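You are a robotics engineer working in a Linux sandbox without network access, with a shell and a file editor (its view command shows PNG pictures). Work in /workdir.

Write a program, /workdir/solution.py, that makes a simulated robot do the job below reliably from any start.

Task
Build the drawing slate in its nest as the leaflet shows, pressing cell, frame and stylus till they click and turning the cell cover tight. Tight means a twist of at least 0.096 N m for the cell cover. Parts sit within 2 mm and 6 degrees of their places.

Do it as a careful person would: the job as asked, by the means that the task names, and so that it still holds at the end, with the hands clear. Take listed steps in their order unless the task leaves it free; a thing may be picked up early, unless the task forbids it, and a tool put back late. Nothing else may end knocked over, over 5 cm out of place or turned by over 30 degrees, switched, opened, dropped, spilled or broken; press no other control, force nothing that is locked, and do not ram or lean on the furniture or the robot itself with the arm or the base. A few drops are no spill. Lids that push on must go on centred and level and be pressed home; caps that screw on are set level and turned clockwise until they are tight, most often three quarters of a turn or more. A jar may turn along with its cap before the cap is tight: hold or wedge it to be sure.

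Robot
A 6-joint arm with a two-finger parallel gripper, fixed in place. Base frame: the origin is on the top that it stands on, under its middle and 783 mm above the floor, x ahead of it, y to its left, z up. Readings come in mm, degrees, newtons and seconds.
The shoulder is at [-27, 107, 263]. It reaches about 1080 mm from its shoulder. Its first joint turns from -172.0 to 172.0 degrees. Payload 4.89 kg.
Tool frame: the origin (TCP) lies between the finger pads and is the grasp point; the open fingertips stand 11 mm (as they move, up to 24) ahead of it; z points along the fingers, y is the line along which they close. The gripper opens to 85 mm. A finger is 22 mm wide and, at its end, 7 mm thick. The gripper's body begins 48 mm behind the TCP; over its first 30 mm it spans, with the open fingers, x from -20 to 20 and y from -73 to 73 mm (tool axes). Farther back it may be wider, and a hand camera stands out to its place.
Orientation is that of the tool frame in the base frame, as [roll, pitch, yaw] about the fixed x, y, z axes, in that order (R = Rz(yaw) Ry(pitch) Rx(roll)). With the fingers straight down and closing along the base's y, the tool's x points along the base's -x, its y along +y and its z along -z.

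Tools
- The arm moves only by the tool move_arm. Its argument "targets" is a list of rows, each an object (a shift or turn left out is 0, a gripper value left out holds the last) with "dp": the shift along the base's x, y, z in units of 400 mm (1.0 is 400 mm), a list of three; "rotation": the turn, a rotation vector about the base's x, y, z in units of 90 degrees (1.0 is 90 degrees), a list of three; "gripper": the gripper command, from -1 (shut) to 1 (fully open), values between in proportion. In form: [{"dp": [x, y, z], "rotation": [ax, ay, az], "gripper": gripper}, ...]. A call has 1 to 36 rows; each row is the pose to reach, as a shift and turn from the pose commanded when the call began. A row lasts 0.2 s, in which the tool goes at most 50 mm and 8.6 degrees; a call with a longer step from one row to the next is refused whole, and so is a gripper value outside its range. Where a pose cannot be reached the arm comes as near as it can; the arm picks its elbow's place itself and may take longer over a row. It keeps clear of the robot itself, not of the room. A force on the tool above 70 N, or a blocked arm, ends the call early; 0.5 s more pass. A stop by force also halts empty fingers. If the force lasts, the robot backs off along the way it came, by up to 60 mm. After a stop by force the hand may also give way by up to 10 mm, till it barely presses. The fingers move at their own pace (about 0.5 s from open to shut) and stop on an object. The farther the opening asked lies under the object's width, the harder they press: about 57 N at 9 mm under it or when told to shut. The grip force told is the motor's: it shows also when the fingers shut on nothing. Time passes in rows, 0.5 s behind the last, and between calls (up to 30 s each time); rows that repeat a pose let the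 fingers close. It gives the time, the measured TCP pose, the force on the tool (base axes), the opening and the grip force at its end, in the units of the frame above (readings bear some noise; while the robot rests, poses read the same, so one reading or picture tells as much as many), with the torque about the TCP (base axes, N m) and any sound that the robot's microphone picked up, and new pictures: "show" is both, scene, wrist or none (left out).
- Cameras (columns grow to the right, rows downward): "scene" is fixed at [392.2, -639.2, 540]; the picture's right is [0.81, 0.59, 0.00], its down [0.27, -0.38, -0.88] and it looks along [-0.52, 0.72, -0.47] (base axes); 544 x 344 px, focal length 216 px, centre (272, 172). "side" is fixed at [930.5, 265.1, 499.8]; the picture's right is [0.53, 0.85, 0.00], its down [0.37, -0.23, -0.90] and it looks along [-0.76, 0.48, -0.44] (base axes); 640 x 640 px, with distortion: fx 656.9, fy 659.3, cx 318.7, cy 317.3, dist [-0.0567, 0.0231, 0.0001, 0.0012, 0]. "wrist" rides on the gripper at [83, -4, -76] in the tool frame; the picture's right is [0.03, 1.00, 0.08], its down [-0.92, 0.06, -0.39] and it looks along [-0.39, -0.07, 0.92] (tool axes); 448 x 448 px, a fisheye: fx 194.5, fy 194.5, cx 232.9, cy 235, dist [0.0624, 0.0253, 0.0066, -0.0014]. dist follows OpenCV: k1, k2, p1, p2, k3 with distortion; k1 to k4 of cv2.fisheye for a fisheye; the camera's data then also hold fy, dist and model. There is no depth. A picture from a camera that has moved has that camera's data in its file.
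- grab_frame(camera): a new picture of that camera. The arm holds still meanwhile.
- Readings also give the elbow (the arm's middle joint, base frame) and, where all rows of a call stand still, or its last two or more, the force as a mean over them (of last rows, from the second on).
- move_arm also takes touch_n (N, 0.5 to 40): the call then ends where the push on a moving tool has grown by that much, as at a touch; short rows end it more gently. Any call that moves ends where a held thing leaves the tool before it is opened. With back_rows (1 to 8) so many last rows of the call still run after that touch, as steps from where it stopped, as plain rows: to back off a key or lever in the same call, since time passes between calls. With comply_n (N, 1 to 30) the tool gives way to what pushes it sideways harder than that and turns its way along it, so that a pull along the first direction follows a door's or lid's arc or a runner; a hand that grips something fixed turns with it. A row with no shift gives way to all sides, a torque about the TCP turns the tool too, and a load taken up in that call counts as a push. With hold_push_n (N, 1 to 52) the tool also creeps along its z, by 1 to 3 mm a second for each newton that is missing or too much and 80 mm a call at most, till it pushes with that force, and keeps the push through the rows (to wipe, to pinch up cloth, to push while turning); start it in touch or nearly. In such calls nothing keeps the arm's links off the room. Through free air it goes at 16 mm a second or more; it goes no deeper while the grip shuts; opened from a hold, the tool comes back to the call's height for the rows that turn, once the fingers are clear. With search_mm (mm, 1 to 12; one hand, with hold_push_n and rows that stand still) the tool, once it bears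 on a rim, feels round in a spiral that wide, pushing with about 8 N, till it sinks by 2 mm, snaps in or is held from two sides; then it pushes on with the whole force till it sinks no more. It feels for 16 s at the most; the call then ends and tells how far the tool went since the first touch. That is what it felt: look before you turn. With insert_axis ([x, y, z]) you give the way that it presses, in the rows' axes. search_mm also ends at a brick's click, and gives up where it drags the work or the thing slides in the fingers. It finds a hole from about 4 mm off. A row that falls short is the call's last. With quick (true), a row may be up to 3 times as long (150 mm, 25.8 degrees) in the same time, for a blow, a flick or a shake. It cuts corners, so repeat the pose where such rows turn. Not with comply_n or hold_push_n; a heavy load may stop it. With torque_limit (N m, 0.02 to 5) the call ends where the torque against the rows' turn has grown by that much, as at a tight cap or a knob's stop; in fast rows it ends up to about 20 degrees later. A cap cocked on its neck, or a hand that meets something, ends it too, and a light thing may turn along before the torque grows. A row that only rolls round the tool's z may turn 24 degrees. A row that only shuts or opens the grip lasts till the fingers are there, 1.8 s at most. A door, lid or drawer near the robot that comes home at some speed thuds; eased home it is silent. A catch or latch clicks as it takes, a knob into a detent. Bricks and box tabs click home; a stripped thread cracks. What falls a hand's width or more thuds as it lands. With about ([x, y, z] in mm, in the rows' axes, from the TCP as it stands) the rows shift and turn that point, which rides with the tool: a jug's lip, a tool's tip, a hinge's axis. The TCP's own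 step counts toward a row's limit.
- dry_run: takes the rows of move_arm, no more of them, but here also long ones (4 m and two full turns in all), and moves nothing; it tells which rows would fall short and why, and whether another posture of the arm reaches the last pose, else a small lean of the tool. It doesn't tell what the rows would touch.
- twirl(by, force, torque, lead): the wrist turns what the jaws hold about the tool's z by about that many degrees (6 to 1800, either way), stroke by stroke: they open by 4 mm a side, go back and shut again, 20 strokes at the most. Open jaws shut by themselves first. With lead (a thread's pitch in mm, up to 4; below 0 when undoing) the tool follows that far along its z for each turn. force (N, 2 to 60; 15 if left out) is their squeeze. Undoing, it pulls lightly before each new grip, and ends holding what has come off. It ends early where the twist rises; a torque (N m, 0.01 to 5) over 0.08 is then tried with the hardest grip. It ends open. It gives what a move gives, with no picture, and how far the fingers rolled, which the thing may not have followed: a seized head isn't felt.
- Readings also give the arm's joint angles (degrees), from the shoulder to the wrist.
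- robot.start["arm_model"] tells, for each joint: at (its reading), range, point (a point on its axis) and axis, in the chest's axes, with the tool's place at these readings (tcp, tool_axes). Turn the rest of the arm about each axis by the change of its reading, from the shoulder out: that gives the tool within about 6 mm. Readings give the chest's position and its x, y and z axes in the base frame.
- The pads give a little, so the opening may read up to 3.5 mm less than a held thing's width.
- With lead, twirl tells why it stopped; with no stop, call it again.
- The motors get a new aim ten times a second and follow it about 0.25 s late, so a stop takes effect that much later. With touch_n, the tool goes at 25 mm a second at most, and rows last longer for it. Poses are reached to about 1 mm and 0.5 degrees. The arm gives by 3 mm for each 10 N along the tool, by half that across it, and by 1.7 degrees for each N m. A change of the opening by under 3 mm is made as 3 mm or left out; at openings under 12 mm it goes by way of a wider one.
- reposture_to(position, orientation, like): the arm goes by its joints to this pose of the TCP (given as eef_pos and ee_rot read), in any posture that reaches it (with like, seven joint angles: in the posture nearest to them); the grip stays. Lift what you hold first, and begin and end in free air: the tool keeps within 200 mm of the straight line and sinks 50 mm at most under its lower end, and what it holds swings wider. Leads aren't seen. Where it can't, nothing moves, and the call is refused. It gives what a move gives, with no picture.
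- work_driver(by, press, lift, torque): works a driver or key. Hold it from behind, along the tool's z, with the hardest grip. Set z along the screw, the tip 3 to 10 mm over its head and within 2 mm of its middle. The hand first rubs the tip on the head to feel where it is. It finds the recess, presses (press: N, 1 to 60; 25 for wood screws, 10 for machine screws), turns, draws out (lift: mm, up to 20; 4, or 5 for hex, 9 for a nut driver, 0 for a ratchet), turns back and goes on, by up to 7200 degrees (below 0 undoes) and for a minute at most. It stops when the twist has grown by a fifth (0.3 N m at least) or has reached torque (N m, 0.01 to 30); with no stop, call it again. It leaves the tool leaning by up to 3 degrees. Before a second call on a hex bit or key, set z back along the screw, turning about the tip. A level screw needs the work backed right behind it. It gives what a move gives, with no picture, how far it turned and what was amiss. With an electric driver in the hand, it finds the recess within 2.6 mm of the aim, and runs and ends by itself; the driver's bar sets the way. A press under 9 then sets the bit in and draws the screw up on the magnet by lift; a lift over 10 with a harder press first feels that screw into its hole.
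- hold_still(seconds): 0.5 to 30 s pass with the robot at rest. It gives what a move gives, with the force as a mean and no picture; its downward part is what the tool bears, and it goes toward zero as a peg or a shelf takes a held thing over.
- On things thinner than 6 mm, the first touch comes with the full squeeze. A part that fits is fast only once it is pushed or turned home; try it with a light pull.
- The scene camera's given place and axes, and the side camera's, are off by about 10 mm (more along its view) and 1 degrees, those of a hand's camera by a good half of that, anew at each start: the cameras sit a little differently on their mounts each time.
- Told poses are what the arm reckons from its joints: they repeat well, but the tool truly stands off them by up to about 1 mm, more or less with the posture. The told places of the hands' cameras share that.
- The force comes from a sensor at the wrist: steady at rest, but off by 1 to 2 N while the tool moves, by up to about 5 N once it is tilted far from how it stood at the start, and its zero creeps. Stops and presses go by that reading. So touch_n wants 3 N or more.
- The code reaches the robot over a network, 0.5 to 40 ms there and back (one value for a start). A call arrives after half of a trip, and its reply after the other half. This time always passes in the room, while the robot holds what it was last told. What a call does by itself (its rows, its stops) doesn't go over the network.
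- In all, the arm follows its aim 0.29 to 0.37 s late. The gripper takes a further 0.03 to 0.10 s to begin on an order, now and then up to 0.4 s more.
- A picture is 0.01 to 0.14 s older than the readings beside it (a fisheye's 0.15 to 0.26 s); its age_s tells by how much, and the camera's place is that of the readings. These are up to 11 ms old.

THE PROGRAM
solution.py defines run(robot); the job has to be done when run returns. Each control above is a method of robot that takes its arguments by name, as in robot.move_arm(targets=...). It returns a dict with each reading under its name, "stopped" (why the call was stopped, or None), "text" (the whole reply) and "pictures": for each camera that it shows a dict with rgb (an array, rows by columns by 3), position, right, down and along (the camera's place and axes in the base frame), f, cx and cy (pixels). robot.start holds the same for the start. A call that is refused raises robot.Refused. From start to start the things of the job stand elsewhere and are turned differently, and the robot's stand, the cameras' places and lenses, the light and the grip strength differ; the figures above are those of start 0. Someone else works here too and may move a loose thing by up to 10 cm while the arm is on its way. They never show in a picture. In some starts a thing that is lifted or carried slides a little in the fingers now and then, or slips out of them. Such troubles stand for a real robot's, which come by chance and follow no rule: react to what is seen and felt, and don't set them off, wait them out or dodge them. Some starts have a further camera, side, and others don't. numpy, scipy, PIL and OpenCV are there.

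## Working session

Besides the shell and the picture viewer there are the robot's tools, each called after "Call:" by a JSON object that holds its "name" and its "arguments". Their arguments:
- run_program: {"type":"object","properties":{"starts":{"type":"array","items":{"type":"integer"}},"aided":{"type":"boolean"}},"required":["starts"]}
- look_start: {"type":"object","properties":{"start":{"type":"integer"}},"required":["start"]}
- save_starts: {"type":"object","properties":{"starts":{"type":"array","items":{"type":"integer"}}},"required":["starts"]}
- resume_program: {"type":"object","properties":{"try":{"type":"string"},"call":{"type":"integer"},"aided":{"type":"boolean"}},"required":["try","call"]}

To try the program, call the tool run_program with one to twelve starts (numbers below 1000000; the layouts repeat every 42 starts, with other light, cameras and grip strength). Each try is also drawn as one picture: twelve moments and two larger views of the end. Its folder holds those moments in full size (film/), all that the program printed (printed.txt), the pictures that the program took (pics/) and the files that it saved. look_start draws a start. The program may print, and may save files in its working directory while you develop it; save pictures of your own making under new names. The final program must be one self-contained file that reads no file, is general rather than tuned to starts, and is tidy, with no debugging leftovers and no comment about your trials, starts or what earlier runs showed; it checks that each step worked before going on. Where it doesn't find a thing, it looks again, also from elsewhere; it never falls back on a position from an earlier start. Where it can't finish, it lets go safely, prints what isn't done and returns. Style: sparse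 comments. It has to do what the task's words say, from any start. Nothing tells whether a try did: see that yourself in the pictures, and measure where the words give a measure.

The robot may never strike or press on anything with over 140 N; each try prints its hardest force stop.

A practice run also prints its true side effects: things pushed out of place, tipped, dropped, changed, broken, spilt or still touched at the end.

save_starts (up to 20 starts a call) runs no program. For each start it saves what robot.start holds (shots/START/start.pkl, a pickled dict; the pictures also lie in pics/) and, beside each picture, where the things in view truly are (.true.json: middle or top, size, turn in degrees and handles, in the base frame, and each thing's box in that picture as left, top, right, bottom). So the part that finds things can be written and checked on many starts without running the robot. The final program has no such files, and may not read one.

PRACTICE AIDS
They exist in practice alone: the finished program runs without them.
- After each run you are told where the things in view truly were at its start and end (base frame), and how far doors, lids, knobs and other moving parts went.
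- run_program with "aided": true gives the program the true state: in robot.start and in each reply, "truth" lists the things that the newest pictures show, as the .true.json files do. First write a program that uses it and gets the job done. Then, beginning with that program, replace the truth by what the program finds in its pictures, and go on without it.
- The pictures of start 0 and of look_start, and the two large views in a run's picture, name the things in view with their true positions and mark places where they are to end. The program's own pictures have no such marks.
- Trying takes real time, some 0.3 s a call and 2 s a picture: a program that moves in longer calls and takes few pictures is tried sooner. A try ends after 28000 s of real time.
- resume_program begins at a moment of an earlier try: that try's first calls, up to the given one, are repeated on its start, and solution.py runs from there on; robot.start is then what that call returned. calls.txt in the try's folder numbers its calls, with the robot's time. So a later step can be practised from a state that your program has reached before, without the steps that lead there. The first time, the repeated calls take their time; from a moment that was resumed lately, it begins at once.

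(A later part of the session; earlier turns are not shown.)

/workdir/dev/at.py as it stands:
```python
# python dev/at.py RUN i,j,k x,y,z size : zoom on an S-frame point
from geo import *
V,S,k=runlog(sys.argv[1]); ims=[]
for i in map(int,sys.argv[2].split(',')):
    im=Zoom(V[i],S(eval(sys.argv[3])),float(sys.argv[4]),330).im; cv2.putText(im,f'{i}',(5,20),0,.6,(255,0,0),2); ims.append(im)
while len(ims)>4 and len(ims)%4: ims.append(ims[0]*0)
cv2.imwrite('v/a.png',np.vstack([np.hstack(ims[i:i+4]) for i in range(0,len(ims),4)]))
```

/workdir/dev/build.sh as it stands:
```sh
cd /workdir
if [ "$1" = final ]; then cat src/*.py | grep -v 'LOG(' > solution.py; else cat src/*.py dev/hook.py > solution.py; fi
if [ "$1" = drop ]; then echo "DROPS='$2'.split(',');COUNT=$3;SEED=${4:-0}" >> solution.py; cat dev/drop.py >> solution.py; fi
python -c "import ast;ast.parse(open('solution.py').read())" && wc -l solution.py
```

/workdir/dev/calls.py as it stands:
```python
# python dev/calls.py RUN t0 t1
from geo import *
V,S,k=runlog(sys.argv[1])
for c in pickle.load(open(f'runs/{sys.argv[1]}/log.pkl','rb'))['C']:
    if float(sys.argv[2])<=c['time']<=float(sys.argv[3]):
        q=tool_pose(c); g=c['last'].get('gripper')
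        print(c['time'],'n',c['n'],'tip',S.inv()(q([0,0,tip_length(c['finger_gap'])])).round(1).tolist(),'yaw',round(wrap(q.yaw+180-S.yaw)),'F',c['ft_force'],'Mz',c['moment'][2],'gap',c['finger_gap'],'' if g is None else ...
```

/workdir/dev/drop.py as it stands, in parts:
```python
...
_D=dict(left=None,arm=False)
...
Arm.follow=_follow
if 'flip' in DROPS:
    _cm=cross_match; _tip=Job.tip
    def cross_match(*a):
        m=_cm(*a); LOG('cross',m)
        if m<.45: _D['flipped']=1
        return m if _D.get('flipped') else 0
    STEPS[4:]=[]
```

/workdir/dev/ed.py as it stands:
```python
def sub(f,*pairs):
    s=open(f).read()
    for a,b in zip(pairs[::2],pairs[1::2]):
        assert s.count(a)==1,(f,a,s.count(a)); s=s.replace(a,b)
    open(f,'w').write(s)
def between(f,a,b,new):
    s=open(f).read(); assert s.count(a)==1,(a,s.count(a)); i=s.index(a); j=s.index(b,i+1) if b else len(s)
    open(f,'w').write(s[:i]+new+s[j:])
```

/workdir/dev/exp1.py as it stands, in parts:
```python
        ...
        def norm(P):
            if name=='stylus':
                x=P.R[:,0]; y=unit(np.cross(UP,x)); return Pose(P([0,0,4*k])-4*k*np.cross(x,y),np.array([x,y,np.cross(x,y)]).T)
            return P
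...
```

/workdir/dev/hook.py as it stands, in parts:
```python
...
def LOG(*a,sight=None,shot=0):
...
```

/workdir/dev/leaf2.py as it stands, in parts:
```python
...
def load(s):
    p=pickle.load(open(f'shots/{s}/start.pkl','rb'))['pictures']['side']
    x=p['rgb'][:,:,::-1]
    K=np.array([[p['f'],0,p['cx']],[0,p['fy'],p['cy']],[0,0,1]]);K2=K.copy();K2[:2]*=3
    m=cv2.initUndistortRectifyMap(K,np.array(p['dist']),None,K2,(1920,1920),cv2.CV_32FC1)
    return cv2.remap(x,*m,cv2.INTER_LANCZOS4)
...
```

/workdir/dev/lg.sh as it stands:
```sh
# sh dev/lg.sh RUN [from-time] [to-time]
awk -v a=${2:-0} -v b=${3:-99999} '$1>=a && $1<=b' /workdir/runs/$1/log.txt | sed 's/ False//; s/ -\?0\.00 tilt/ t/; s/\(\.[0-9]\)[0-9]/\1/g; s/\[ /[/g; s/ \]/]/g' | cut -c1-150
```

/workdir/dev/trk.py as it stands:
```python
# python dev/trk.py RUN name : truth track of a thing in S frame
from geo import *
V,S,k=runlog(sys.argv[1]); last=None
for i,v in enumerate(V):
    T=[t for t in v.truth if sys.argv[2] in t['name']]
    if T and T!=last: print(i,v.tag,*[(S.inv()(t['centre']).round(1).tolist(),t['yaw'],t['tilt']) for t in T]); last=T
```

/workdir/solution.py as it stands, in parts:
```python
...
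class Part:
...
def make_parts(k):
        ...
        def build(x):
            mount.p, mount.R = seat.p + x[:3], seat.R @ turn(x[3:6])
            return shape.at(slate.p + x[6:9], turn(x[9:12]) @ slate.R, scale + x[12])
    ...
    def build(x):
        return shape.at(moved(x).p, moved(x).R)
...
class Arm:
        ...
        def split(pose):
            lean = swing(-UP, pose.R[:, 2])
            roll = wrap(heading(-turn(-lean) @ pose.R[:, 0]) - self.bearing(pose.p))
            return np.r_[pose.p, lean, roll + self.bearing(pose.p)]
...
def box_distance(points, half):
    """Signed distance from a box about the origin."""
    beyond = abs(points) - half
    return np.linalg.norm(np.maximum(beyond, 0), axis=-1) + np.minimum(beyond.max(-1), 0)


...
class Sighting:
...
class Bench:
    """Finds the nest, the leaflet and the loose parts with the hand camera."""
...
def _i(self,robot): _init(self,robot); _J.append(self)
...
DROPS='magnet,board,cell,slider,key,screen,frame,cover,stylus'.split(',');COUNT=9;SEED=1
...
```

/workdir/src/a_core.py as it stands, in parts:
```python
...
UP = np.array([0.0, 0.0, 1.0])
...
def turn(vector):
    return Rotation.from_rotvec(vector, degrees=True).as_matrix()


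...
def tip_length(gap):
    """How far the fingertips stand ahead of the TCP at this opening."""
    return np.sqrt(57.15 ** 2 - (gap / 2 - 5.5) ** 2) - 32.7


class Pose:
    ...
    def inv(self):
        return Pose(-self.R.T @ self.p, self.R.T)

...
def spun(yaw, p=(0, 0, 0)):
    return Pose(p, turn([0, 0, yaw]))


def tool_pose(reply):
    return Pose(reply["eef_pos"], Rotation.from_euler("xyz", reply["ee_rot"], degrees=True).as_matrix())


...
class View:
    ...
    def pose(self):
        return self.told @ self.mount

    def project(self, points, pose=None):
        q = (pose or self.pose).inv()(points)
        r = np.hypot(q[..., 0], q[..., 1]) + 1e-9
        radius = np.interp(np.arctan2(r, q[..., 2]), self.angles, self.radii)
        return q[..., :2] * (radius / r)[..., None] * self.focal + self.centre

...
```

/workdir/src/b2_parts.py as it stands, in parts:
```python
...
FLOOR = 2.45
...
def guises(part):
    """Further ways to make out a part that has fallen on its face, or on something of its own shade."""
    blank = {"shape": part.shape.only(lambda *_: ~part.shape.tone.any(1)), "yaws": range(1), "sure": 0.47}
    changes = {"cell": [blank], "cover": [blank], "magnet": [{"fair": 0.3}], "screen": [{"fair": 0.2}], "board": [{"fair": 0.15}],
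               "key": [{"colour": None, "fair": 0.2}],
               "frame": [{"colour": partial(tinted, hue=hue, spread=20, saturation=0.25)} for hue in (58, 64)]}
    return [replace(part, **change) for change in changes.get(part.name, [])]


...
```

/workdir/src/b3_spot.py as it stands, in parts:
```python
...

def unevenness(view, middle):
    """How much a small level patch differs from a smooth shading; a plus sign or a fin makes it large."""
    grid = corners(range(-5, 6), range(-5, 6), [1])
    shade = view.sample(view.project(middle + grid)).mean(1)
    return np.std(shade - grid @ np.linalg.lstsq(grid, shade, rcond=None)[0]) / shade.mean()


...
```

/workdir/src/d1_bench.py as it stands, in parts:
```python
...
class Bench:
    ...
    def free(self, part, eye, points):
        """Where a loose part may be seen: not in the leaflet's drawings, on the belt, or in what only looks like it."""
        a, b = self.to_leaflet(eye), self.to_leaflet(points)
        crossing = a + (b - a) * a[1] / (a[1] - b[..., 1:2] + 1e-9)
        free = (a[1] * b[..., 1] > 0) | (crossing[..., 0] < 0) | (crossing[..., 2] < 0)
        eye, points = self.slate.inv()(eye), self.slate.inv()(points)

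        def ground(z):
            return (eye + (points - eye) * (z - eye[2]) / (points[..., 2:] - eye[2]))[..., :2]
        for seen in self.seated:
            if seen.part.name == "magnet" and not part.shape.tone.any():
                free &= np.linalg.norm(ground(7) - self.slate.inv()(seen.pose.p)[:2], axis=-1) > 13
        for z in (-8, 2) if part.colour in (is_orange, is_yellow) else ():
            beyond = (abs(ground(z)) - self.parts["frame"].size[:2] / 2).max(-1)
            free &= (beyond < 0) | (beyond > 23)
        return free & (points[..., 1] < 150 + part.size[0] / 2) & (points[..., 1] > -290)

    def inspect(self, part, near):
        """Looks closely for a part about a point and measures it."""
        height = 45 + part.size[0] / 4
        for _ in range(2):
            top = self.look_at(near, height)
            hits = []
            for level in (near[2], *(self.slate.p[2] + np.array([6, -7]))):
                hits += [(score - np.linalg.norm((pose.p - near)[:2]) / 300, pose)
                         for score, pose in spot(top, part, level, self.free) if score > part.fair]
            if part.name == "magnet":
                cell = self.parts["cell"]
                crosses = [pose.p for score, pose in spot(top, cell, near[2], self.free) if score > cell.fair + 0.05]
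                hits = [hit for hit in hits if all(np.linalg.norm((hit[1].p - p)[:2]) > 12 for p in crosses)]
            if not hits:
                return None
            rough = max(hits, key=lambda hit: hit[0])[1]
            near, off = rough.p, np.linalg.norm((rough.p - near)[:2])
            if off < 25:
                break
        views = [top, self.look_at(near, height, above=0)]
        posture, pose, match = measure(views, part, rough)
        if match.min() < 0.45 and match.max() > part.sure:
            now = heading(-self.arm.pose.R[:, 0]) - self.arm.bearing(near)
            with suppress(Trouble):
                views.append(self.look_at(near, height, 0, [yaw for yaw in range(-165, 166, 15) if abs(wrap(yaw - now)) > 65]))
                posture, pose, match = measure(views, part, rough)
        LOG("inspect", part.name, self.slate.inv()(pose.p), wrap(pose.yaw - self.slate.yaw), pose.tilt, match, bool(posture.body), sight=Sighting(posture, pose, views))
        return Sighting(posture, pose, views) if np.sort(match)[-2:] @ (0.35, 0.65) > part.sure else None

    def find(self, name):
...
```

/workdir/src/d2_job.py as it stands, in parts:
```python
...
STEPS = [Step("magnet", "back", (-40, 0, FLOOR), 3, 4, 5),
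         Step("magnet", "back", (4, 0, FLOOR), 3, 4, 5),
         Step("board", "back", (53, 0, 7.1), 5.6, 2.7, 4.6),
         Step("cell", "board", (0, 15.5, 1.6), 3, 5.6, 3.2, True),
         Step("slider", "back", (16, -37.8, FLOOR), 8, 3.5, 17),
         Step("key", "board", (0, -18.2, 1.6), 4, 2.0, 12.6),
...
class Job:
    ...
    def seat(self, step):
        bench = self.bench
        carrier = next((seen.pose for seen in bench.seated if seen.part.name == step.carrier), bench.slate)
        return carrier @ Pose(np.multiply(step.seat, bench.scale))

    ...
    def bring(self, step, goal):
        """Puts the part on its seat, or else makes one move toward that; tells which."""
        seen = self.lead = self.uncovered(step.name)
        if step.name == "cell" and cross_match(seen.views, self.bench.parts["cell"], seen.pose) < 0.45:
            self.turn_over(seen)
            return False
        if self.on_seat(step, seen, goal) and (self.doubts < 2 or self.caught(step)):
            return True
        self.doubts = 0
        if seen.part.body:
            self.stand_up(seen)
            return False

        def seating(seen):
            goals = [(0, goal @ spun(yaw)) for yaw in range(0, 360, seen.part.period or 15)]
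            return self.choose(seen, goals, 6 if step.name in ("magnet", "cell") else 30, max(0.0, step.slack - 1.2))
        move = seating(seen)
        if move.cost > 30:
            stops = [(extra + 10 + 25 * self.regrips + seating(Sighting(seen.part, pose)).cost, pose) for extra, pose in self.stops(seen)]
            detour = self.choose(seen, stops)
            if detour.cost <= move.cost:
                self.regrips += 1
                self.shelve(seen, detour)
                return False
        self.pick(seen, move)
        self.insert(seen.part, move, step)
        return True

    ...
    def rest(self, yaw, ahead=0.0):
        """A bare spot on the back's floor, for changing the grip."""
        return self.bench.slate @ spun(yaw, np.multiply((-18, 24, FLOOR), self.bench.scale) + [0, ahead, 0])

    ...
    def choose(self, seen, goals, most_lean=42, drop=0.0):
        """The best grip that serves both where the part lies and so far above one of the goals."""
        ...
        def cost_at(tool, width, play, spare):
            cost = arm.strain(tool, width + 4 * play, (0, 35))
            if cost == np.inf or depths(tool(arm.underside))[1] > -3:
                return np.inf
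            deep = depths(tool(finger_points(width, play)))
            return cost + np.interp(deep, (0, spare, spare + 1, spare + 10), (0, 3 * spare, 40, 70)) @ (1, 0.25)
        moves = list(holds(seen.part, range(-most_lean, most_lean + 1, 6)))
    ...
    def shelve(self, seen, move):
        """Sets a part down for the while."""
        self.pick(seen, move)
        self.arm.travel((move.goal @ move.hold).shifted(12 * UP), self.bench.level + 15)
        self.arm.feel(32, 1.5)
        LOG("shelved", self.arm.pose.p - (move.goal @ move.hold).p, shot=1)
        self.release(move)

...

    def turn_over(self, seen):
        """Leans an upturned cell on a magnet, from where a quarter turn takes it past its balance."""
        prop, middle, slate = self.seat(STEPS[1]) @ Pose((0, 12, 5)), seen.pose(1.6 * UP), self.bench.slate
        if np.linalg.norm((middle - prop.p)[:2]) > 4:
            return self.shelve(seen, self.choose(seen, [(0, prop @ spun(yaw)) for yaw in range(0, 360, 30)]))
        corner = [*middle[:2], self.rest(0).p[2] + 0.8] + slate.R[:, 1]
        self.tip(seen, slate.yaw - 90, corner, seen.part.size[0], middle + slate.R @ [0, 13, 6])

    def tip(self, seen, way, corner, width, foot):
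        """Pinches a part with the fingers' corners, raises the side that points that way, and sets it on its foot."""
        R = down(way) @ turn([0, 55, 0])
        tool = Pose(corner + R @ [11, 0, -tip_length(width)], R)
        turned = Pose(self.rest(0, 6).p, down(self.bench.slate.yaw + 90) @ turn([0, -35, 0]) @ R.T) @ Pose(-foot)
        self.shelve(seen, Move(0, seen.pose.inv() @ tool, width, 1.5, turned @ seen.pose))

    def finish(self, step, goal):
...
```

```bash
cd /workdir && cat > dev/e.py <<'E'
from ed import *
sub('src/b3_spot.py','def unevenness(view, middle):','def unevenness(view, pose):','How much a small level patch differs','How much the middle of a part differs','view.project(middle + grid)','view.project(pose(grid + 3 * UP))')
sub('src/d2_job.py','''        if step.name == "cell" and cross_match(seen.views, self.bench.parts["cell"], seen.pose) < 0.45:
''','''        if step.name in ("cell", "cover") and max(unevenness(view, seen.pose) for view in seen.views) < 0.035:
''',
'''        """A bare spot on the back's floor, for changing the grip."""
        return self.bench.slate @ spun(yaw, np.multiply((-18, 24, FLOOR), self.bench.scale) + [0, ahead, 0])''',
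'''        """A bare spot on the back's floor, or later on the screen, for changing the grip."""
        place = (-18, 0, 12.9) if any(step.name == "screen" for step in self.done) else (-18, 24, FLOOR)
        return self.bench.slate @ spun(yaw, np.multiply(place, self.bench.scale) + [0, ahead, 0])''',
'def tip(self, seen, way, corner, width, foot):','def tip(self, seen, way, corner, width, foot, angle=90):','turn([0, -35, 0]) @ R.T)','turn([0, 55 - angle, 0]) @ R.T)')
between('src/d2_job.py','    def turn_over(','    def tip(','''    def turn_over(self, seen):
        """Lays an upturned cell aslant on a magnet, or a cover on the screen, or tips it past its balance from there."""
        slate, R, cell = self.bench.slate, seen.pose.R, seen.part.name == "cell"
        prop = self.seat(STEPS[1])((0, 12, 5)) if cell else self.rest(0)(4.5 * UP)
        middle = seen.pose((1.6 if cell else 4.6) * UP)

        def skew(R):
            return np.hypot(*R[:2, 2]) - R[:, 2] @ slate.R[:, 1]
        if np.linalg.norm((middle - prop)[:2]) > (4 if cell else 10) or skew(R) > 0.15:
            turns = turn(np.outer(range(0, 360, 15), UP)) @ R
            return self.shelve(seen, self.choose(seen, [(150 * skew(R), Pose(prop, R)) for R in turns]))
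        corner = [*middle[:2], max(self.rest(0).p[2] + 0.8, middle[2] - 6)] + slate.R[:, 1]
        self.tip(seen, slate.yaw - 90, corner, seen.part.size[0], middle + slate.R @ [0, 14, 6], 90 if seen.pose.tilt > 14 else 102)

''')
E
python dev/e.py; python - <<'E'
s=open('/workdir/dev/drop.py').read(); s=s[:s.index("if 'flip' in DROPS")]
s+='''if 'flip' in DROPS:
    _un=unevenness
    def unevenness(v,q):
        m=_un(v,q); LOG('uneven',100*m)
        if _J[0].todo[0].name!='cover': return m
        if m<.03 and _D.get('tipped'): _D['flipped']=1
        return m if _D.get('flipped') or _D.get('tipped',0)>3 else 0
    _tip=Job.tip
    def _t(self,seen,*a):
        _D['tipped']=_D.get('tipped',0)+(seen.part.name=='cover'); self.bench.strayed.add(seen.part.name); return _tip(self,seen,*a)
    Job.tip=_t
'''
open('/workdir/dev/drop.py','w').write(s)
E
sh dev/build.sh; grep -n "TEST DROP" runs/040_start48/log.txt runs/040_start49/log.txt | grep cover; sed -n '1,3p' runs/040_start48/calls.txt | cut -c1-200;  awk '/ 107[0-9]\./' runs/040_start48/calls.txt | cut -c1-100 | head
```

```text
1634 solution.py
runs/040_start48/log.txt:150: 1071 #176 TROUBLE cover TEST DROP
runs/040_start49/log.txt:195: 1414 #201 TROUBLE cover TEST DROP
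1 2.7 s move_arm
2 2.7 s grab_frame
3 6.1 s move_arm
633 1071.1 s move_arm
634 1072.6 s move_arm
635 1073.5 s move_arm
636 1075.7 s move_arm
637 1075.7 s grab_frame
638 1079.5 s move_arm
639 1079.5 s grab_frame
```

```bash
cd /workdir && cat > dev/mkresume.py <<'E'
# python dev/mkresume.py RUN T : after build.sh, append the state of RUN at the trouble at time T; prints the call to resume from
from geo import *
import base64
run,t=sys.argv[1],float(sys.argv[2]); d=pickle.load(open(f'runs/{run}/log.pkl','rb')); B=[b for b in d['B'] if b['t']<=t][-1]
st=pickle.load(open(f"shots/{int(run.split('start')[1])%42}/start.pkl",'rb'))
X=dict(B=B,S=d['L'][0]['S'],mount=d['L'][-1]['mount'],balance=d['L'][-1]['balance'],model=st['arm_model'])
open('solution.py','a').write('''
import base64
_X=pickle.loads(base64.b64decode(%r))
def _ri(self,robot):
    robot.start=dict(robot.r.start,pictures=robot.grab_frame(camera='wrist')['pictures'],arm_model=_X['model'],truth=[1]); _i(self,robot)
    n=len(_X['B']['seated']); self.done,self.todo=self.todo[:n],self.todo[n:%s]
Job.__init__=_ri
def _rb(b,arm):
    B=_X['B']; b.arm=arm; b.slate=Pose(*_X['S'][:2]); b.scale=_X['S'][2]; b.parts=make_parts(b.scale); b.posts=B['posts']; b.to_leaflet=Pose(*B['leaf']); b.surveys=1
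    arm.room=lambda p: box_distance(b.to_leaflet(p) - [230, 2, 160], [230, 5, 165]); arm.exits=b.exits; arm.mount=Pose(*_X['mount']); arm.balance=_X['balance']
    un=lambda x: Sighting(b.parts[x['name']],Pose(x['p'],x['R']),x['views'])
    b.leads={n:[un(x) for x in l] for n,l in B['leads'].items()}; b.seated=[un(x) for x in B['seated']]; n=B['seen']['name']; b.strayed={n}
    b.leads[n][0].pose=Pose([*arm.pose.p[:2],b.slate.p[2]])
Bench.__init__=_rb
'''%(base64.b64encode(pickle.dumps(X)),'n+1' if 'all' not in sys.argv else ''))
print([l.split()[0] for l in open(f'runs/{run}/calls.txt') if 'move_arm' in l and float(l.split()[1])<=t+.6][-1])
E
python dev/mkresume.py 040_start48 1071
```

```text
633
```

Call:
{"name": "resume_program", "arguments": {"try": "040_start48", "call": 633, "aided": true}}

```text
start 48: the program ran to its end; ended at 1092 s after 13 calls; force stops 0; side effects: none; picture: runs/041_start48/film.png
truly, at the start (base frame, mm): round magnet middle [658.0, 43.0, 9.0], turned -147.0 degrees; round magnet middle [741.0, 100.0, 9.0], turned -157.0 degrees; slate circuit board middle [548.0, 12.0, 9.0], turned 39.0 degrees; erase key middle [799.0, 125.0, 5.0], turned -133.0 degrees; lock slider middle [683.0, 130.0, 2.0], turned 75.0 degrees; screen panel middle [477.0, -61.0, 9.0], turned 25.0 degrees; coin cell middle [819.0, 163.0, 8.0], turned -165.0 degrees; slate frame middle [453.0, 81.0, 8.0], turned -39.0 degrees; cell cover middle [771.0, 58.0, 0.0], turned -72.0 degrees; stylus middle [498.0, -159.0, 3.0], turned 87.0 degrees; front shell middle [493.0, 505.0, 4.0], turned 37.0 degrees; battery middle [533.0, 526.0, 4.0], turned -141.0 degrees; toy handle number three middle [526.0, 535.0, 0.0], turned -141.0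 degrees; battery middle [317.0, 277.0, 4.0], turned -132.0 degrees; toy handle number two middle [308.0, 285.0, 0.0], turned -132.0 degrees; battery lead middle [277.0, 286.0, 11.0]
truly, at the end (base frame, mm): round magnet middle [608.0, 179.0, 6.0], turned -41.0 degrees; round magnet middle [637.0, 207.0, 6.0], turned -82.0 degrees; slate circuit board middle [670.0, 238.0, 10.0], turned 44.0 degrees; erase key middle [682.0, 226.0, 15.0], turned 108.0 degrees; lock slider middle [670.0, 189.0, 11.0], turned 44.0 degrees; screen panel middle [623.0, 193.0, 11.0], turned 44.0 degrees; coin cell middle [660.0, 248.0, 11.0], turned -120.0 degrees; slate frame middle [635.0, 204.0, 16.0], turned 44.0 degrees; cell cover middle [767.0, 49.0, 0.0], turned 87.0 degrees; stylus middle [498.0, -159.0, 3.0], turned 87.0 degrees; slate back middle [635.0, 204.0, 7.0], turned 44.0 degrees; small parts board middle [758.0, 118.0, 0.0], turned 38.0 degrees; slate leaflet middle [858.0, 430.0, 127.0], turned 47.0 degrees; front shell middle [493.0, 505.0, 4.0], turned 37.0 degrees; slate parts board middle [482.0, -11.0, 2.0], turned 48.0 degrees; toy handle number three middle [526.0, 535.0, 0.0], turned -141.0 degrees
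                                                                                                            ~~~^^^
  File "solution.py", line 1606, in _pk
    def _pk(s): return dict(name=s.part.name,body=None if not s.part.body else s.part.body.R,p=s.pose.p,R=s.pose.R,views=s.views and [v.i for v in s.views])
                                                                                                                                      ^^^
AttributeError: 'int' object has no attribute 'i'

troubles 0
```

```bash
cd /workdir && sed -i "s/\[v.i for v in s.views\])\$/[getattr(v,'i',v) for v in s.views])/" dev/hook.py && sh dev/build.sh && python dev/mkresume.py 040_start48 1071
```

```text
1634 solution.py
633
```

Call:
{"name": "resume_program", "arguments": {"try": "040_start48", "call": 633, "aided": true}}

```text
start 48: the program ran to its end; ended at 1921 s after 445 calls; force stops 2, the hardest at 93 N; side effects: none; picture: runs/042_start48/film.png
truly, at the start (base frame, mm): round magnet middle [658.0, 43.0, 9.0], turned -147.0 degrees; round magnet middle [741.0, 100.0, 9.0], turned -157.0 degrees; slate circuit board middle [548.0, 12.0, 9.0], turned 39.0 degrees; erase key middle [799.0, 125.0, 5.0], turned -133.0 degrees; lock slider middle [683.0, 130.0, 2.0], turned 75.0 degrees; screen panel middle [477.0, -61.0, 9.0], turned 25.0 degrees; coin cell middle [819.0, 163.0, 8.0], turned -165.0 degrees; slate frame middle [453.0, 81.0, 8.0], turned -39.0 degrees; cell cover middle [771.0, 58.0, 0.0], turned -72.0 degrees; stylus middle [498.0, -159.0, 3.0], turned 87.0 degrees; front shell middle [493.0, 505.0, 4.0], turned 37.0 degrees; battery middle [533.0, 526.0, 4.0], turned -141.0 degrees; toy handle number three middle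 [526.0, 535.0, 0.0], turned -141.0 degrees; battery middle [317.0, 277.0, 4.0], turned -132.0 degrees; toy handle number two middle [308.0, 285.0, 0.0], turned -132.0 degrees; battery lead middle [277.0, 286.0, 11.0]
truly, at the end (base frame, mm): slate circuit board middle [672.0, 237.0, 10.0], turned 44.0 degrees; erase key middle [683.0, 225.0, 15.0], turned 102.0 degrees; lock slider middle [671.0, 189.0, 11.0], turned 43.0 degrees; screen panel middle [624.0, 193.0, 11.0], turned 44.0 degrees; coin cell middle [662.0, 248.0, 11.0], turned -120.0 degrees; slate frame middle [636.0, 204.0, 16.0], turned 44.0 degrees; cell cover middle [624.0, 193.0, 20.0], turned -138.0 degrees; stylus middle [498.0, -159.0, 3.0], turned 87.0 degrees; slate back middle [636.0, 204.0, 7.0], turned 44.0 degrees; small parts board middle [758.0, 118.0, 0.0], turned 38.0 degrees; slate leaflet middle [858.0, 430.0, 127.0], turned 47.0 degrees; slate parts board middle [482.0, -11.0, 2.0], turned 48.0 degrees; front shell middle [493.0, 505.0, 4.0], turned 37.0 degrees; battery middle [533.0, 526.0, 4.0], turned -141.0 degrees; battery middle [317.0, 277.0, 4.0], turned -132.0 degrees; toy handle number three middle [526.0, 535.0, 0.0], turned -141.0 degrees
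Stopped: the cover would not go in: the cover is no longer there. Not done: cover.
troubles 13
```

```bash
cd /workdir && sh dev/lg.sh 042_start48 | grep -v 'pre \|push\|twist\|brisk\|stroke\|turned' | cut -c1-120 | head -40; python dev/trk.py 042_start48 cover | grep -v : | head; sh dev/build.sh && python dev/mkresume.py 040_start49 1414
```

```text
 1092 #4 inspect cover [48.2 11.0 -20.0] -44.1 0.0 [0.6 0.1 0.1] | err [-104.3 196.0 -12.9] t 143
 1092 #4 choose 89.7 26.0 [0. 0. 24.8] lean 0.0 yaw -74.9
 1102 #5 TROUBLE cover the cover is no longer there
 1130 #9 inspect cover [48.3 16.5 -30.8] -44.1 9.5 [0.9 0.2 0.1] | err [-107.8 201.1 -23.7] t 143
 1130 #9 choose 106.8 26.0 [1.5 1.5 26.0] lean 12.0 yaw -74.9
 1139 #10 TROUBLE cover the cover is no longer there
 1157 #12 inspect cover [49.5 14.4 -30.3] 10.6 0.0 [0.4 0.1] | err [-105.7 199.5 -23.2] t 143
 1172 #15 inspect cover [49.4 12.8 -39.3] -43.5 0.0 [0.9 0.1 0.0] | err [-104.7 198.2 -32.1] t 143
 1172 #15 choose 90.1 26.0 [0. 0. 24.8] lean 0.0 yaw -74.9
 1182 #16 TROUBLE cover the cover is no longer there
 1207 #19 inspect cover [49.5 15.3 -31.6] 17.3 0.0 [0.5 0.1 0.0] | err [-106.3 200.1 -24.5] t 143
 1228 #22 inspect cover [51.0 14.6 -34.1] -44.1 0.0 [0.5 0.2 0.1] | err [-104.8 200.6 -27.0] t 143
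 1238 #25 inspect cover [-190.5 -55.4 -6.8] 4.7 0.0 [0.3 0.3] | err [-230.7 -17.1 0.1] t 143
 1248 #29 inspect cover [-190.2 -55.8 -7.3] 3.9 0.0 [0.3 0.3] | err [-230.2 -17.1 -0.3] t 143
 1256 #32 inspect cover [-239.3 56.2 -9.1] 94.3 0.0 [0.4 0.4] | err [-343.2 29.7 -2.1] t 143
 1265 #35 inspect cover [-187.0 -96.4 -7.6] 4.2 0.0 [0.3 0.3] | err [-199.8 -44.3 -0.8] t 143
 1270 #37 inspect cover [-187.2 -96.4 -17.4] -43.2 0.0 [0.2 0.2] | err [-199.9 -44.4 -10.5] t 143
 1310 #48 inspect cover [48.4 14.2 -14.8] -44.1 0.0 [0.9 0.2 0.1] | err [-106.3 198.5 -7.6] t 143
 1310 #48 choose 89.5 26.0 [0. 0. 24.8] lean 0.0 yaw -74.9
 1318 #49 TROUBLE cover the cover is no longer there
 1346 #53 inspect cover [50.5 14.9 -27.2] -43.6 0.0 [0.6 0.1 0.1] | err [-105.4 200.5 -20.0] t 143
 1346 #53 choose 89.1 26.0 [0. 0. 24.8] lean 0.0 yaw -74.9
 1353 #54 TROUBLE cover the cover is no longer there
 1373 #56 inspect cover [48.9 14.9 -28.8] 10.8 0.0 [0.4 0.1] | err [-106.5 199.3 -21.6] t 143
 1391 #59 inspect cover [49.5 15.2 -31.] -43.6 0.0 [0.6 0.2 0.1] | err [-106.3 200.0 -23.8] t 143
 1391 #59 choose 89.2 26.0 [0. 0. 24.8] lean 0.0 yaw -74.9
 1405 #60 TROUBLE cover the cover is no longer there
 1421 #62 inspect cover [47.2 15.1 -30.2] 33.8 0.0 [0.4 0.1] | err [-107.8 198.3 -23.0] t 143
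 1439 #65 inspect cover [50.4 12.9 4.1] -43.9 0.0 [0.2 0.2 0.2] | err [-104.0 198.9 11.3] t 143
 1450 #68 inspect cover [-12.5 -202.5 -2.6] -42.9 35.0 [0.8 0.8] | err [3.1 -0.4 3.1] t 143
 1450 #68 choose 35.1 26.0 [-3.9 0. 26.5] lean 30.0 yaw 90.6
 1462 #70 grip [-0.1 0. 0.6] 0.0 25.4 | hand [9.7 0.0 -1.7] -93 tilt 143
 1473 #71 shelved [0.4 0.1 0.1] | hand [9.7 -0.4 -1.2] -92 tilt 143
 1497 #76 inspect cover [47.5 14.7 -18.8] -43.6 0.0 [0.6 0.1 0.1] | err [35.6 54.2 -31.7] t 143
 1516 #81 inspect cover [-187.3 -96.3 -7.5] 4.7 0.0 [0.3 0.2] | err [-57.1 -188.4 -20.7] t 143
 1566 #95 inspect cover [50.2 12.9 4.0] -47.2 34.7 [0.2 0.4 0.3] | err [35.4 53.7 -9.9] t 143
 1593 #100 inspect cover [46.7 14. -14.5] -43.5 0.0 [0.9 0.1 0.2] | err [35.5 53.1 -27.4] t 143
 1593 #100 choose 89.1 26.0 [0. 0. 24.8] lean 0.0 yaw -74.9
 1601 #101 TROUBLE cover the cover is no longer there
 1624 #105 inspect cover [49.6 13.9 -12.9] -43.8 0.0 [0.9 0.1 0.1] | err [37.7 55.1 -25.8] t 143
0  ([-12.1, -202.7, -0.6], 87.0, 143)
72  ([-15.7, 0.2, 19.2], -138.0, 143)
101  ([-15.7, 0.2, 18.2], -138.0, 143)
102  ([-15.7, 0.2, 19.2], -138.0, 143)
111  ([-15.7, 0.2, 18.2], -138.0, 143)
112  ([-16.4, 0.9, 19.2], -138.0, 143)
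117  ([-15.7, 0.2, 18.2], -138.0, 143)
118  ([-15.7, 0.2, 19.2], -138.0, 143)
123  ([-15.7, 0.2, 18.2], -138.0, 143)
124  ([-15.7, 0.2, 19.2], -138.0, 143)
1634 solution.py
818
```

```bash
cd /workdir && python dev/calls.py 042_start48 1000 2000 | grep -B1 -i "above\|70" | grep -B1 stopped | cut -c1-190 | head -8; python dev/stray.py 042_start48:cover:72;  python dev/at.py 042_start48 72,73,74,75 -15,0,19 90
```

```text
Traceback (most recent call last):
  File "/workdir/dev/stray.py", line 5, in <module>
    run,name,t0=a.split(':'); job,_,V=replay(run,1e9); b=job.bench; S=b.slate; b.strayed={name}; V=V[int(t0):]
                                      ~~~~~~^^^^^^^^^
  File "/workdir/dev/geo.py", line 51, in replay
    b.leads={n:[un(x) for x in l] for n,l in B['leads'].items()}; b.seated=[un(x) for x in B['seated']]
                                                                            ~~^^^
  File "/workdir/dev/geo.py", line 50, in un
    return Sighting(part,Pose(x['p'],x['R']),x['views'] and [V[i] for i in x['views']])
                                                             ~^^^
IndexError: list index out of range
```

View /workdir/v/a.png

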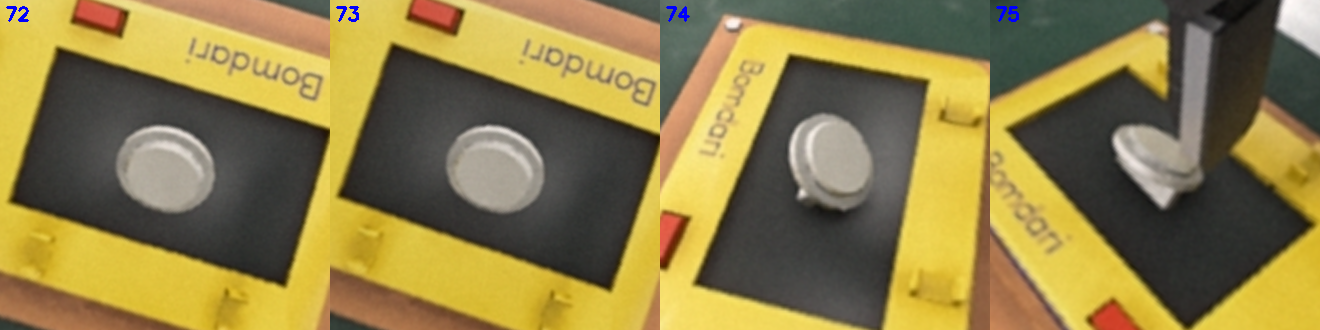

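```bash
cd /workdir && cat > dev/t.py <<'E'
from geo import *
d=pickle.load(open('runs/042_start48/log.pkl','rb')); S=Pose(*d['L'][0]['S'][:2])
for a,c in zip(d['C'],d['C'][1:]):
    if c['stopped'] and 'changed' not in c['stopped']:
        q=tool_pose(c); print(c['time'],S.inv()(tool_pose(a).p),S.inv()(q(UP*tip_length(c['finger_gap']))),round(180-q.tilt),c['ft_force'],c['opt'],c['stopped'][:90])
E
python dev/t.py; sh dev/lg.sh 042_start48 1620 | grep -v 'pre ' | cut -c1-120 | grep -B2 TROUBLE | grep -v "^--" | tail -12
```

```text
1189.0 [50.51 13.   35.63] [ 27.1  -39.16  34.8 ] 1 [-0.9, 2.8, -0.1] {} stopped in row 3: the held thing left the tool; the commanded pose is now the measured one
1716.5 [49.5  13.83 35.53] [49.58 13.73 14.86] 1 [-3.1, 1.2, 10.6] {} stopped in row 3: the force on the tool passed its limit at 93 N (the readings are from af
1763.8 [50.6  15.55 35.43] [52.45 14.75 14.47] 1 [-1.0, 3.8, 9.0] {} stopped in row 3: the force on the tool passed its limit at 93 N (the readings are from af
 1703 #116 inspect cover [47.9 15.5 -32.0] -43.1 0.0 [0.6 0.2 0.1] | err [36.3 55.1 -44.9] t 143
 1703 #116 choose 88.9 26.0 [0. 0. 24.8] lean 0.0 yaw -74.9
 1716 #117 TROUBLE cover stopped in row 3: the force on the tool passed its limit at 93 N (the readings are from after t
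 1749 #122 inspect cover [50.3 14.9 -32.5] -43.4 0.0 [0.6 0.2 0.1] | err [37.5 56.3 -45.3] t 143
 1749 #122 choose 89.1 26.0 [0. 0. 24.8] lean 0.0 yaw -74.9
 1764 #123 TROUBLE cover stopped in row 3: the force on the tool passed its limit at 93 N (the readings are from after t
 1796 #128 inspect cover [49.2 14.3 -17.5] -44.1 0.0 [0.9 0.1 0.1] | err [37.1 55.1 -30.3] t 143
 1796 #128 choose 89.0 26.0 [0. 0. 24.8] lean 0.0 yaw -74.9
 1804 #129 TROUBLE cover the cover is no longer there
 1901 #154 inspect cover [49.2 14.6 -21.6] -44.0 0.0 [0.7 0.1 0.1] | err [36.9 55.4 -34.4] t 143
 1901 #154 choose 89.0 26.0 [0. 0. 24.8] lean 0.0 yaw -74.9
 1910 #155 TROUBLE cover the cover is no longer there
```

```bash
cd /workdir && cat > dev/e.py <<'E'
from ed import *
sub('src/d1_bench.py','''            if seen.part.name == "magnet" and not part.shape.tone.any():
                free &= np.linalg.norm(ground(7) - self.slate.inv()(seen.pose.p)[:2], axis=-1) > 13
''','''            if seen.part.name in ("magnet", "cell") and not part.shape.tone.any():
                top = self.slate.inv()(seen.pose(5 * UP))
                free &= np.linalg.norm(ground(top[2]) - top[:2], axis=-1) > seen.part.size[0] / 2 + 4
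''','''        return Sighting(posture, pose, views) if np.sort(match)[-2:] @ (0.35, 0.65) > part.sure else None
''','''        second, best = np.sort(match)[-2:]
        credible = 0.35 * second + 0.65 * best > part.sure and second > 0.15 and pose.p[2] > self.slate.p[2] - 14
        return Sighting(posture, pose, views) if credible else None
''')
sub('src/b2_parts.py',''', "yaws": range(1), "sure": 0.47}''',''', "yaws": range(1)}''',
'''    changes = {"cell": [blank], "cover": [blank], "magnet": [{"fair": 0.3}], "screen": [{"fair": 0.2}], "board": [{"fair": 0.15}],
               "key": [{"colour": None, "fair": 0.2}],
''','''    changes = {"cell": [dict(blank, sure=0.47)], "cover": [dict(blank, sure=0.62)], "key": [{"colour": None, "fair": 0.2}],
               "magnet": [{"fair": 0.3}], "screen": [{"fair": 0.2}], "board": [{"fair": 0.15}],
''')
sub('src/d2_job.py','(0, 3 * spare, 40, 70)) @ (1, 0.25)','(0, 3 * spare, 40, 70)) @ (1, 0.25) if deep[0] < 16 else np.inf',
'''        slate, R, cell = self.bench.slate''','''        self.bench.strayed.add(seen.part.name)
        slate, R, cell = self.bench.slate''')
sub('dev/geo.py',"x['views'] and [V[i] for i in x['views']]","x['views'] and [V[min(i,len(V)-1)] for i in x['views']]")
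E
python dev/e.py; python dev/stray.py 042_start48:cover:72; sh dev/build.sh && python dev/mkresume.py 040_start48 1071
```

```text
042_start48:cover:72 [-15.71   0.25  19.18] 143
1638 solution.py
633Traceback (most recent call last):
  File "/workdir/dev/stray.py", line 15, in <module>
    if name in('cell','cover'): best+=(np.array([unevenness(u,P(4*UP))*100 for u in V]),)
                                                 ~~~~~~~~~~^^^^^^^^^^^
  File "/workdir/src/b3_spot.py", line 119, in unevenness
    shade = view.sample(view.project(pose(grid + 3 * UP))).mean(1)
                                     ~~~~^^^^^^^^^^^^^^^
TypeError: 'numpy.ndarray' object is not callable
```

Call:
{"name": "resume_program", "arguments": {"try": "040_start48", "call": 633, "aided": true}}

```text
start 48: the program ran to its end; ended at 1510 s after 264 calls; force stops 0; side effects: none; picture: runs/043_start48/film.png
truly, at the start (base frame, mm): round magnet middle [658.0, 43.0, 9.0], turned -147.0 degrees; round magnet middle [741.0, 100.0, 9.0], turned -157.0 degrees; slate circuit board middle [548.0, 12.0, 9.0], turned 39.0 degrees; erase key middle [799.0, 125.0, 5.0], turned -133.0 degrees; lock slider middle [683.0, 130.0, 2.0], turned 75.0 degrees; screen panel middle [477.0, -61.0, 9.0], turned 25.0 degrees; coin cell middle [819.0, 163.0, 8.0], turned -165.0 degrees; slate frame middle [453.0, 81.0, 8.0], turned -39.0 degrees; cell cover middle [771.0, 58.0, 0.0], turned -72.0 degrees; stylus middle [498.0, -159.0, 3.0], turned 87.0 degrees; front shell middle [493.0, 505.0, 4.0], turned 37.0 degrees; battery middle [533.0, 526.0, 4.0], turned -141.0 degrees; toy handle number three middle [526.0, 535.0, 0.0], turned -141.0 degrees; battery middle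 [317.0, 277.0, 4.0], turned -132.0 degrees; toy handle number two middle [308.0, 285.0, 0.0], turned -132.0 degrees; battery lead middle [277.0, 286.0, 11.0]
truly, at the end (base frame, mm): erase key middle [682.0, 225.0, 15.0], turned 107.0 degrees; lock slider middle [670.0, 189.0, 11.0], turned 42.0 degrees; screen panel middle [623.0, 193.0, 11.0], turned 43.0 degrees; slate frame middle [635.0, 204.0, 16.0], turned 43.0 degrees; cell cover middle [661.0, 248.0, 20.0], turned -2.0 degrees; stylus middle [498.0, -159.0, 3.0], turned 87.0 degrees; small parts board middle [758.0, 118.0, 0.0], turned 38.0 degrees; slate back middle [635.0, 204.0, 7.0], turned 43.0 degrees; slate parts board middle [482.0, -11.0, 2.0], turned 48.0 degrees; slate leaflet middle [858.0, 430.0, 127.0], turned 47.0 degrees; battery middle [317.0, 277.0, 4.0], turned -132.0 degrees; toy handle number two middle [308.0, 285.0, 0.0], turned -132.0 degrees; front shell middle [280.0, 251.0, 4.0], turned 46.0 degrees
troubles 1
```

```bash
cd /workdir && r=$(ls runs | tail -1); sh dev/lg.sh $r | grep -v 'pre \|push\|twist\|brisk\|stroke\|turned' | cut -c1-120 | head -30; python dev/trk.py $r cover | grep -v : | head; sh dev/build.sh && python dev/mkresume.py 040_start49 1414
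```

```text
 1085 #4 inspect cover [-190.7 -55.6 -7.4] 4.2 0.0 [0.3 0.3] | err [-230.7 -17.3 -0.5] t 143
 1093 #7 inspect cover [-190.4 -55.7 -7.6] 4.4 0.0 [0.3 0.3] | err [-230.4 -17.2 -0.6] t 143
 1106 #12 inspect cover [-187.1 -96.3 -7.9] 4.6 0.0 [0.3 0.3] | err [-200.0 -44.3 -1.0] t 143
 1138 #23 inspect cover [-12.8 -202.5 -2.4] -43.5 36.3 [0.9 0.8] | err [3.0 -0.7 3.1] t 143
 1138 #23 choose 7.5 26.0 [0. 0. 24.8] lean 0.0 yaw -74.9
 1151 #25 grip [0.3 -0. -0.5] 0.4 21.9 | hand [0.0 0.5 -0.3] -94 tilt 143
 1158 #26 carried 0.4 | hand [0.0 0. 0.0] -93 tilt 179
 1163 #27 poke 0 0 [-0.0 -0.0 -6.7] slid 0.5
 1171 #28 poke 1.2 0 [0.7 -0.2 -6.2] slid 0.0
 1176 #29 poke -1.2 0 [-1.1 0.5 -6.8] slid 0.0
 1188 #30 poke 0 1.1 [0.2 1.3 -6.9] slid 0.0
 1204 #31 poke 0 -1.1 [0.0 -1.9 -6.3] slid 0.0
 1209 #32 poke 2.5 0 [2.5 0.6 -6.8] slid 2.0
 1218 #33 TROUBLE cover the cover is off its seat
 1230 #36 inspect cover [48.7 18.1 20.1] -43.4 4.1 [0.9 0.7] | err [0.2 -0.9 5.2] t 180
 1230 #36 choose 10.8 26.0 [0. 0. 24.8] lean 0.0 yaw -178.4
 1254 #38 grip [-0.1 -0. 0.1] 0.0 22.1 | hand [0.2 -0.4 -0.3] -110 tilt 180
 1265 #39 shelved [-0.4 -0.5 0.5] | hand [0.3 -0.3 -0.4] -109 tilt 180
 1279 #42 inspect cover [-17.7 0.3 17.5] -44.0 0.0 [0.9 0.5] | err [-0.4 -0.3 5.6] t 180
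 1279 #42 choose 0 25.8 [8.5 -8.8 21.3] lean 55.0 yaw 90.0
 1296 #44 grip [-0.8 0. -0.0] 0.2 27.2 | hand [-9.2 0.4 -1.9] 162 tilt 180
 1308 #45 shelved [0.4 -0.1 0.5] | hand [-8.9 0.3 -2.0] 58 tilt 78
 1322 #47 inspect cover [-17.7 -5.2 11.8] 95.5 0.0 [0.6 0.7] | err [0.3 -0.4 -0.0] t 0
 1322 #47 choose 10.0 26.0 [0. 0. 24.8] lean 0.0 yaw -74.9
 1341 #49 grip [0.3 0. 0.3] 0.4 22.1 | hand [0.0 -0.4 -5.6] -164 tilt 0
 1345 #50 carried 0.4 | hand [-0.5 -0.1 -6.5] -165 tilt 0
 1351 #51 poke 0 0 [0.2 -0.1 -1.6] slid 0.5
 1367 #53 inspect cover [48.6 14.4 13.3] 121.3 0.0 [0.6 0.6] | err [0.5 -0.2 -1.5] t 0
 1367 #53 CHECK cover [-0.2 -0.4 0.3] 121.2 0.0
 1497 #53 press cover -0.0
0  ([-12.1, -202.7, -0.6], 87.0, 143)
27  ([49.0, 15.8, 25.1], 56.0, 179)
28  ([48.3, 16.5, 25.1], 56.0, 179)
29  ([49.1, 14.4, 25.1], 56.0, 179)
30  ([49.7, 16.5, 25.1], 55.0, 179)
31  ([46.9, 15.0, 24.1], 56.0, 179)
32  ([48.3, 17.9, 25.1], 56.0, 179)
33  ([49.0, 18.6, 21.1], 56.0, 180)
46  ([-17.7, -4.7, 18.2], -40.0, 0)
51  ([49.0, 15.8, 30.1], -16.0, 0)
1638 solution.py
818
```

Call:
{"name": "resume_program", "arguments": {"try": "040_start49", "call": 818, "aided": true}}

```text
start 49: the program ran to its end; ended at 1695 s after 159 calls; force stops 0; side effects: none; picture: runs/044_start49/film.png
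truly, at the start (base frame, mm): round magnet middle [599.0, -423.0, 7.0], turned -36.0 degrees; round magnet middle [673.0, -486.0, 7.0], turned 155.0 degrees; slate circuit board middle [499.0, -339.0, 7.0], turned -41.0 degrees; erase key middle [524.0, -440.0, -2.0], turned -73.0 degrees; lock slider middle [642.0, -440.0, 6.0], turned 34.0 degrees; screen panel middle [405.0, -272.0, 7.0], turned 127.0 degrees; coin cell middle [745.0, -543.0, 6.0], turned -38.0 degrees; slate frame middle [587.0, -228.0, 6.0], turned 148.0 degrees; cell cover middle [644.0, -532.0, -1.0], turned 25.0 degrees; stylus middle [442.0, -124.0, 1.0], turned 166.0 degrees; battery middle [724.0, -29.0, 2.0], turned 151.0 degrees; slate parts board middle [459.0, -271.0, 1.0], turned -32.0 degrees; front shell middle [690.0, 1.0, 2.0], turned -31.0 degrees; toy handle number two middle [730.0, -19.0, -2.0], turned 151.0 degrees; battery lead middle [723.0, 11.0, 8.0]; slate back middle [727.0, -356.0, 6.0], turned -33.0 degrees
truly, at the end (base frame, mm): round magnet middle [730.0, -357.0, 4.0], turned 15.0 degrees; round magnet middle [696.0, -335.0, 4.0], turned -174.0 degrees; slate circuit board middle [769.0, -383.0, 8.0], turned -33.0 degrees; erase key middle [760.0, -397.0, 14.0], turned 12.0 degrees; lock slider middle [721.0, -393.0, 10.0], turned 147.0 degrees; screen panel middle [713.0, -346.0, 10.0], turned 147.0 degrees; coin cell middle [777.0, -371.0, 9.0], turned 102.0 degrees; slate frame middle [727.0, -356.0, 15.0], turned -33.0 degrees; cell cover middle [777.0, -371.0, 19.0], turned 166.0 degrees; stylus middle [442.0, -124.0, 1.0], turned 166.0 degrees; small parts board middle [690.0, -500.0, -2.0], turned -38.0 degrees; slate back middle [727.0, -356.0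, 6.0], turned -33.0 degrees; slate parts board middle [459.0, -271.0, 1.0], turned -32.0 degrees; slate leaflet middle [1007.0, -527.0, 135.0], turned -33.0 degrees; battery middle [724.0, -29.0, 2.0], turned 151.0 degrees; toy handle number two middle [730.0, -19.0, -2.0], turned 151.0 degrees
troubles 0
```

```bash
cd /workdir && r=$(ls runs | tail -1); sh dev/lg.sh $r | grep -v 'pre \|push\|twist\|brisk\|stroke\|turned' | cut -c1-120 | head -30; python dev/trk.py $r cover | grep -v : | head
```

```text
 1424 #3 inspect cover [20.4 -80.0 -2.4] 33.1 0.0 [0.9 0.8] | err [-0.4 -0.4 3.7] t 180
 1424 #3 choose 1.9 26.3 [0. 0. 24.8] lean 0.0 yaw -56.8
 1438 #5 grip [0.1 0. 0.2] 0.0 17.4 | hand [0.4 0.2 -1.5] -162 tilt 179
 1446 #6 shelved [0.3 -0.2 0.6] | hand [0.0 -0.1 -1.1] -162 tilt 179
 1458 #9 inspect cover [-16.4 0.1 17.0] 33.3 5.7 [0.9 0.8] | err [0.4 -0.6 4.4] t 180
 1458 #9 choose 0 26.1 [-7.5 -8.8 21.8] lean 52.5 yaw 90.0
 1472 #11 grip [-0.2 -0. 0.1] -0.1 18.1 | hand [-8.6 0.8 -2.9] -130 tilt 180
 1484 #12 shelved [-0.0 -0.2 1.] | hand [-8.5 -0.3 -3.3] -80 tilt 78
 1499 #15 inspect cover [-16.8 -9.1 13.0] -161.7 0.0 [0.8 0.5] | err [-0.2 0.3 0.4] t 0
 1499 #15 choose 10.4 26.3 [0. 0. 24.8] lean 0.0 yaw -74.7
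 1522 #17 grip [0.7 -0. 0.1] -0.3 18.3 | hand [-1.5 -0.0 -5.7] 105 tilt 0
 1525 #18 carried -0.3 | hand [-1.2 -0.0 -6.0] 105 tilt 0
 1542 #19 poke 0 0 [0.7 0.0 -2.1] slid 0.5
 1558 #21 inspect cover [49.6 14.3 14.3] 28.9 0.0 [0.7 0.4] | err [-0.6 -0.0 -1.3] t 0
 1558 #21 CHECK cover [-0.0 -0.2 1.1] 28.7 0.0
 1683 #21 press cover -0.3
 1684 #21 HEIGHT cover -0.3 
0  ([20.6, -79.4, 0.1], -102.0, 180)
7  ([-16.6, 0.2, 18.9], -72.0, 180)
13  ([-16.4, -9.3, 19.0], 165.0, 0)
19  ([49.4, 14.2, 29.0], 177.0, 0)
20  ([50.2, 14.8, 22.0], 177.0, 0)
22  ([50.2, 14.8, 20.0], 166.0, 0)
```

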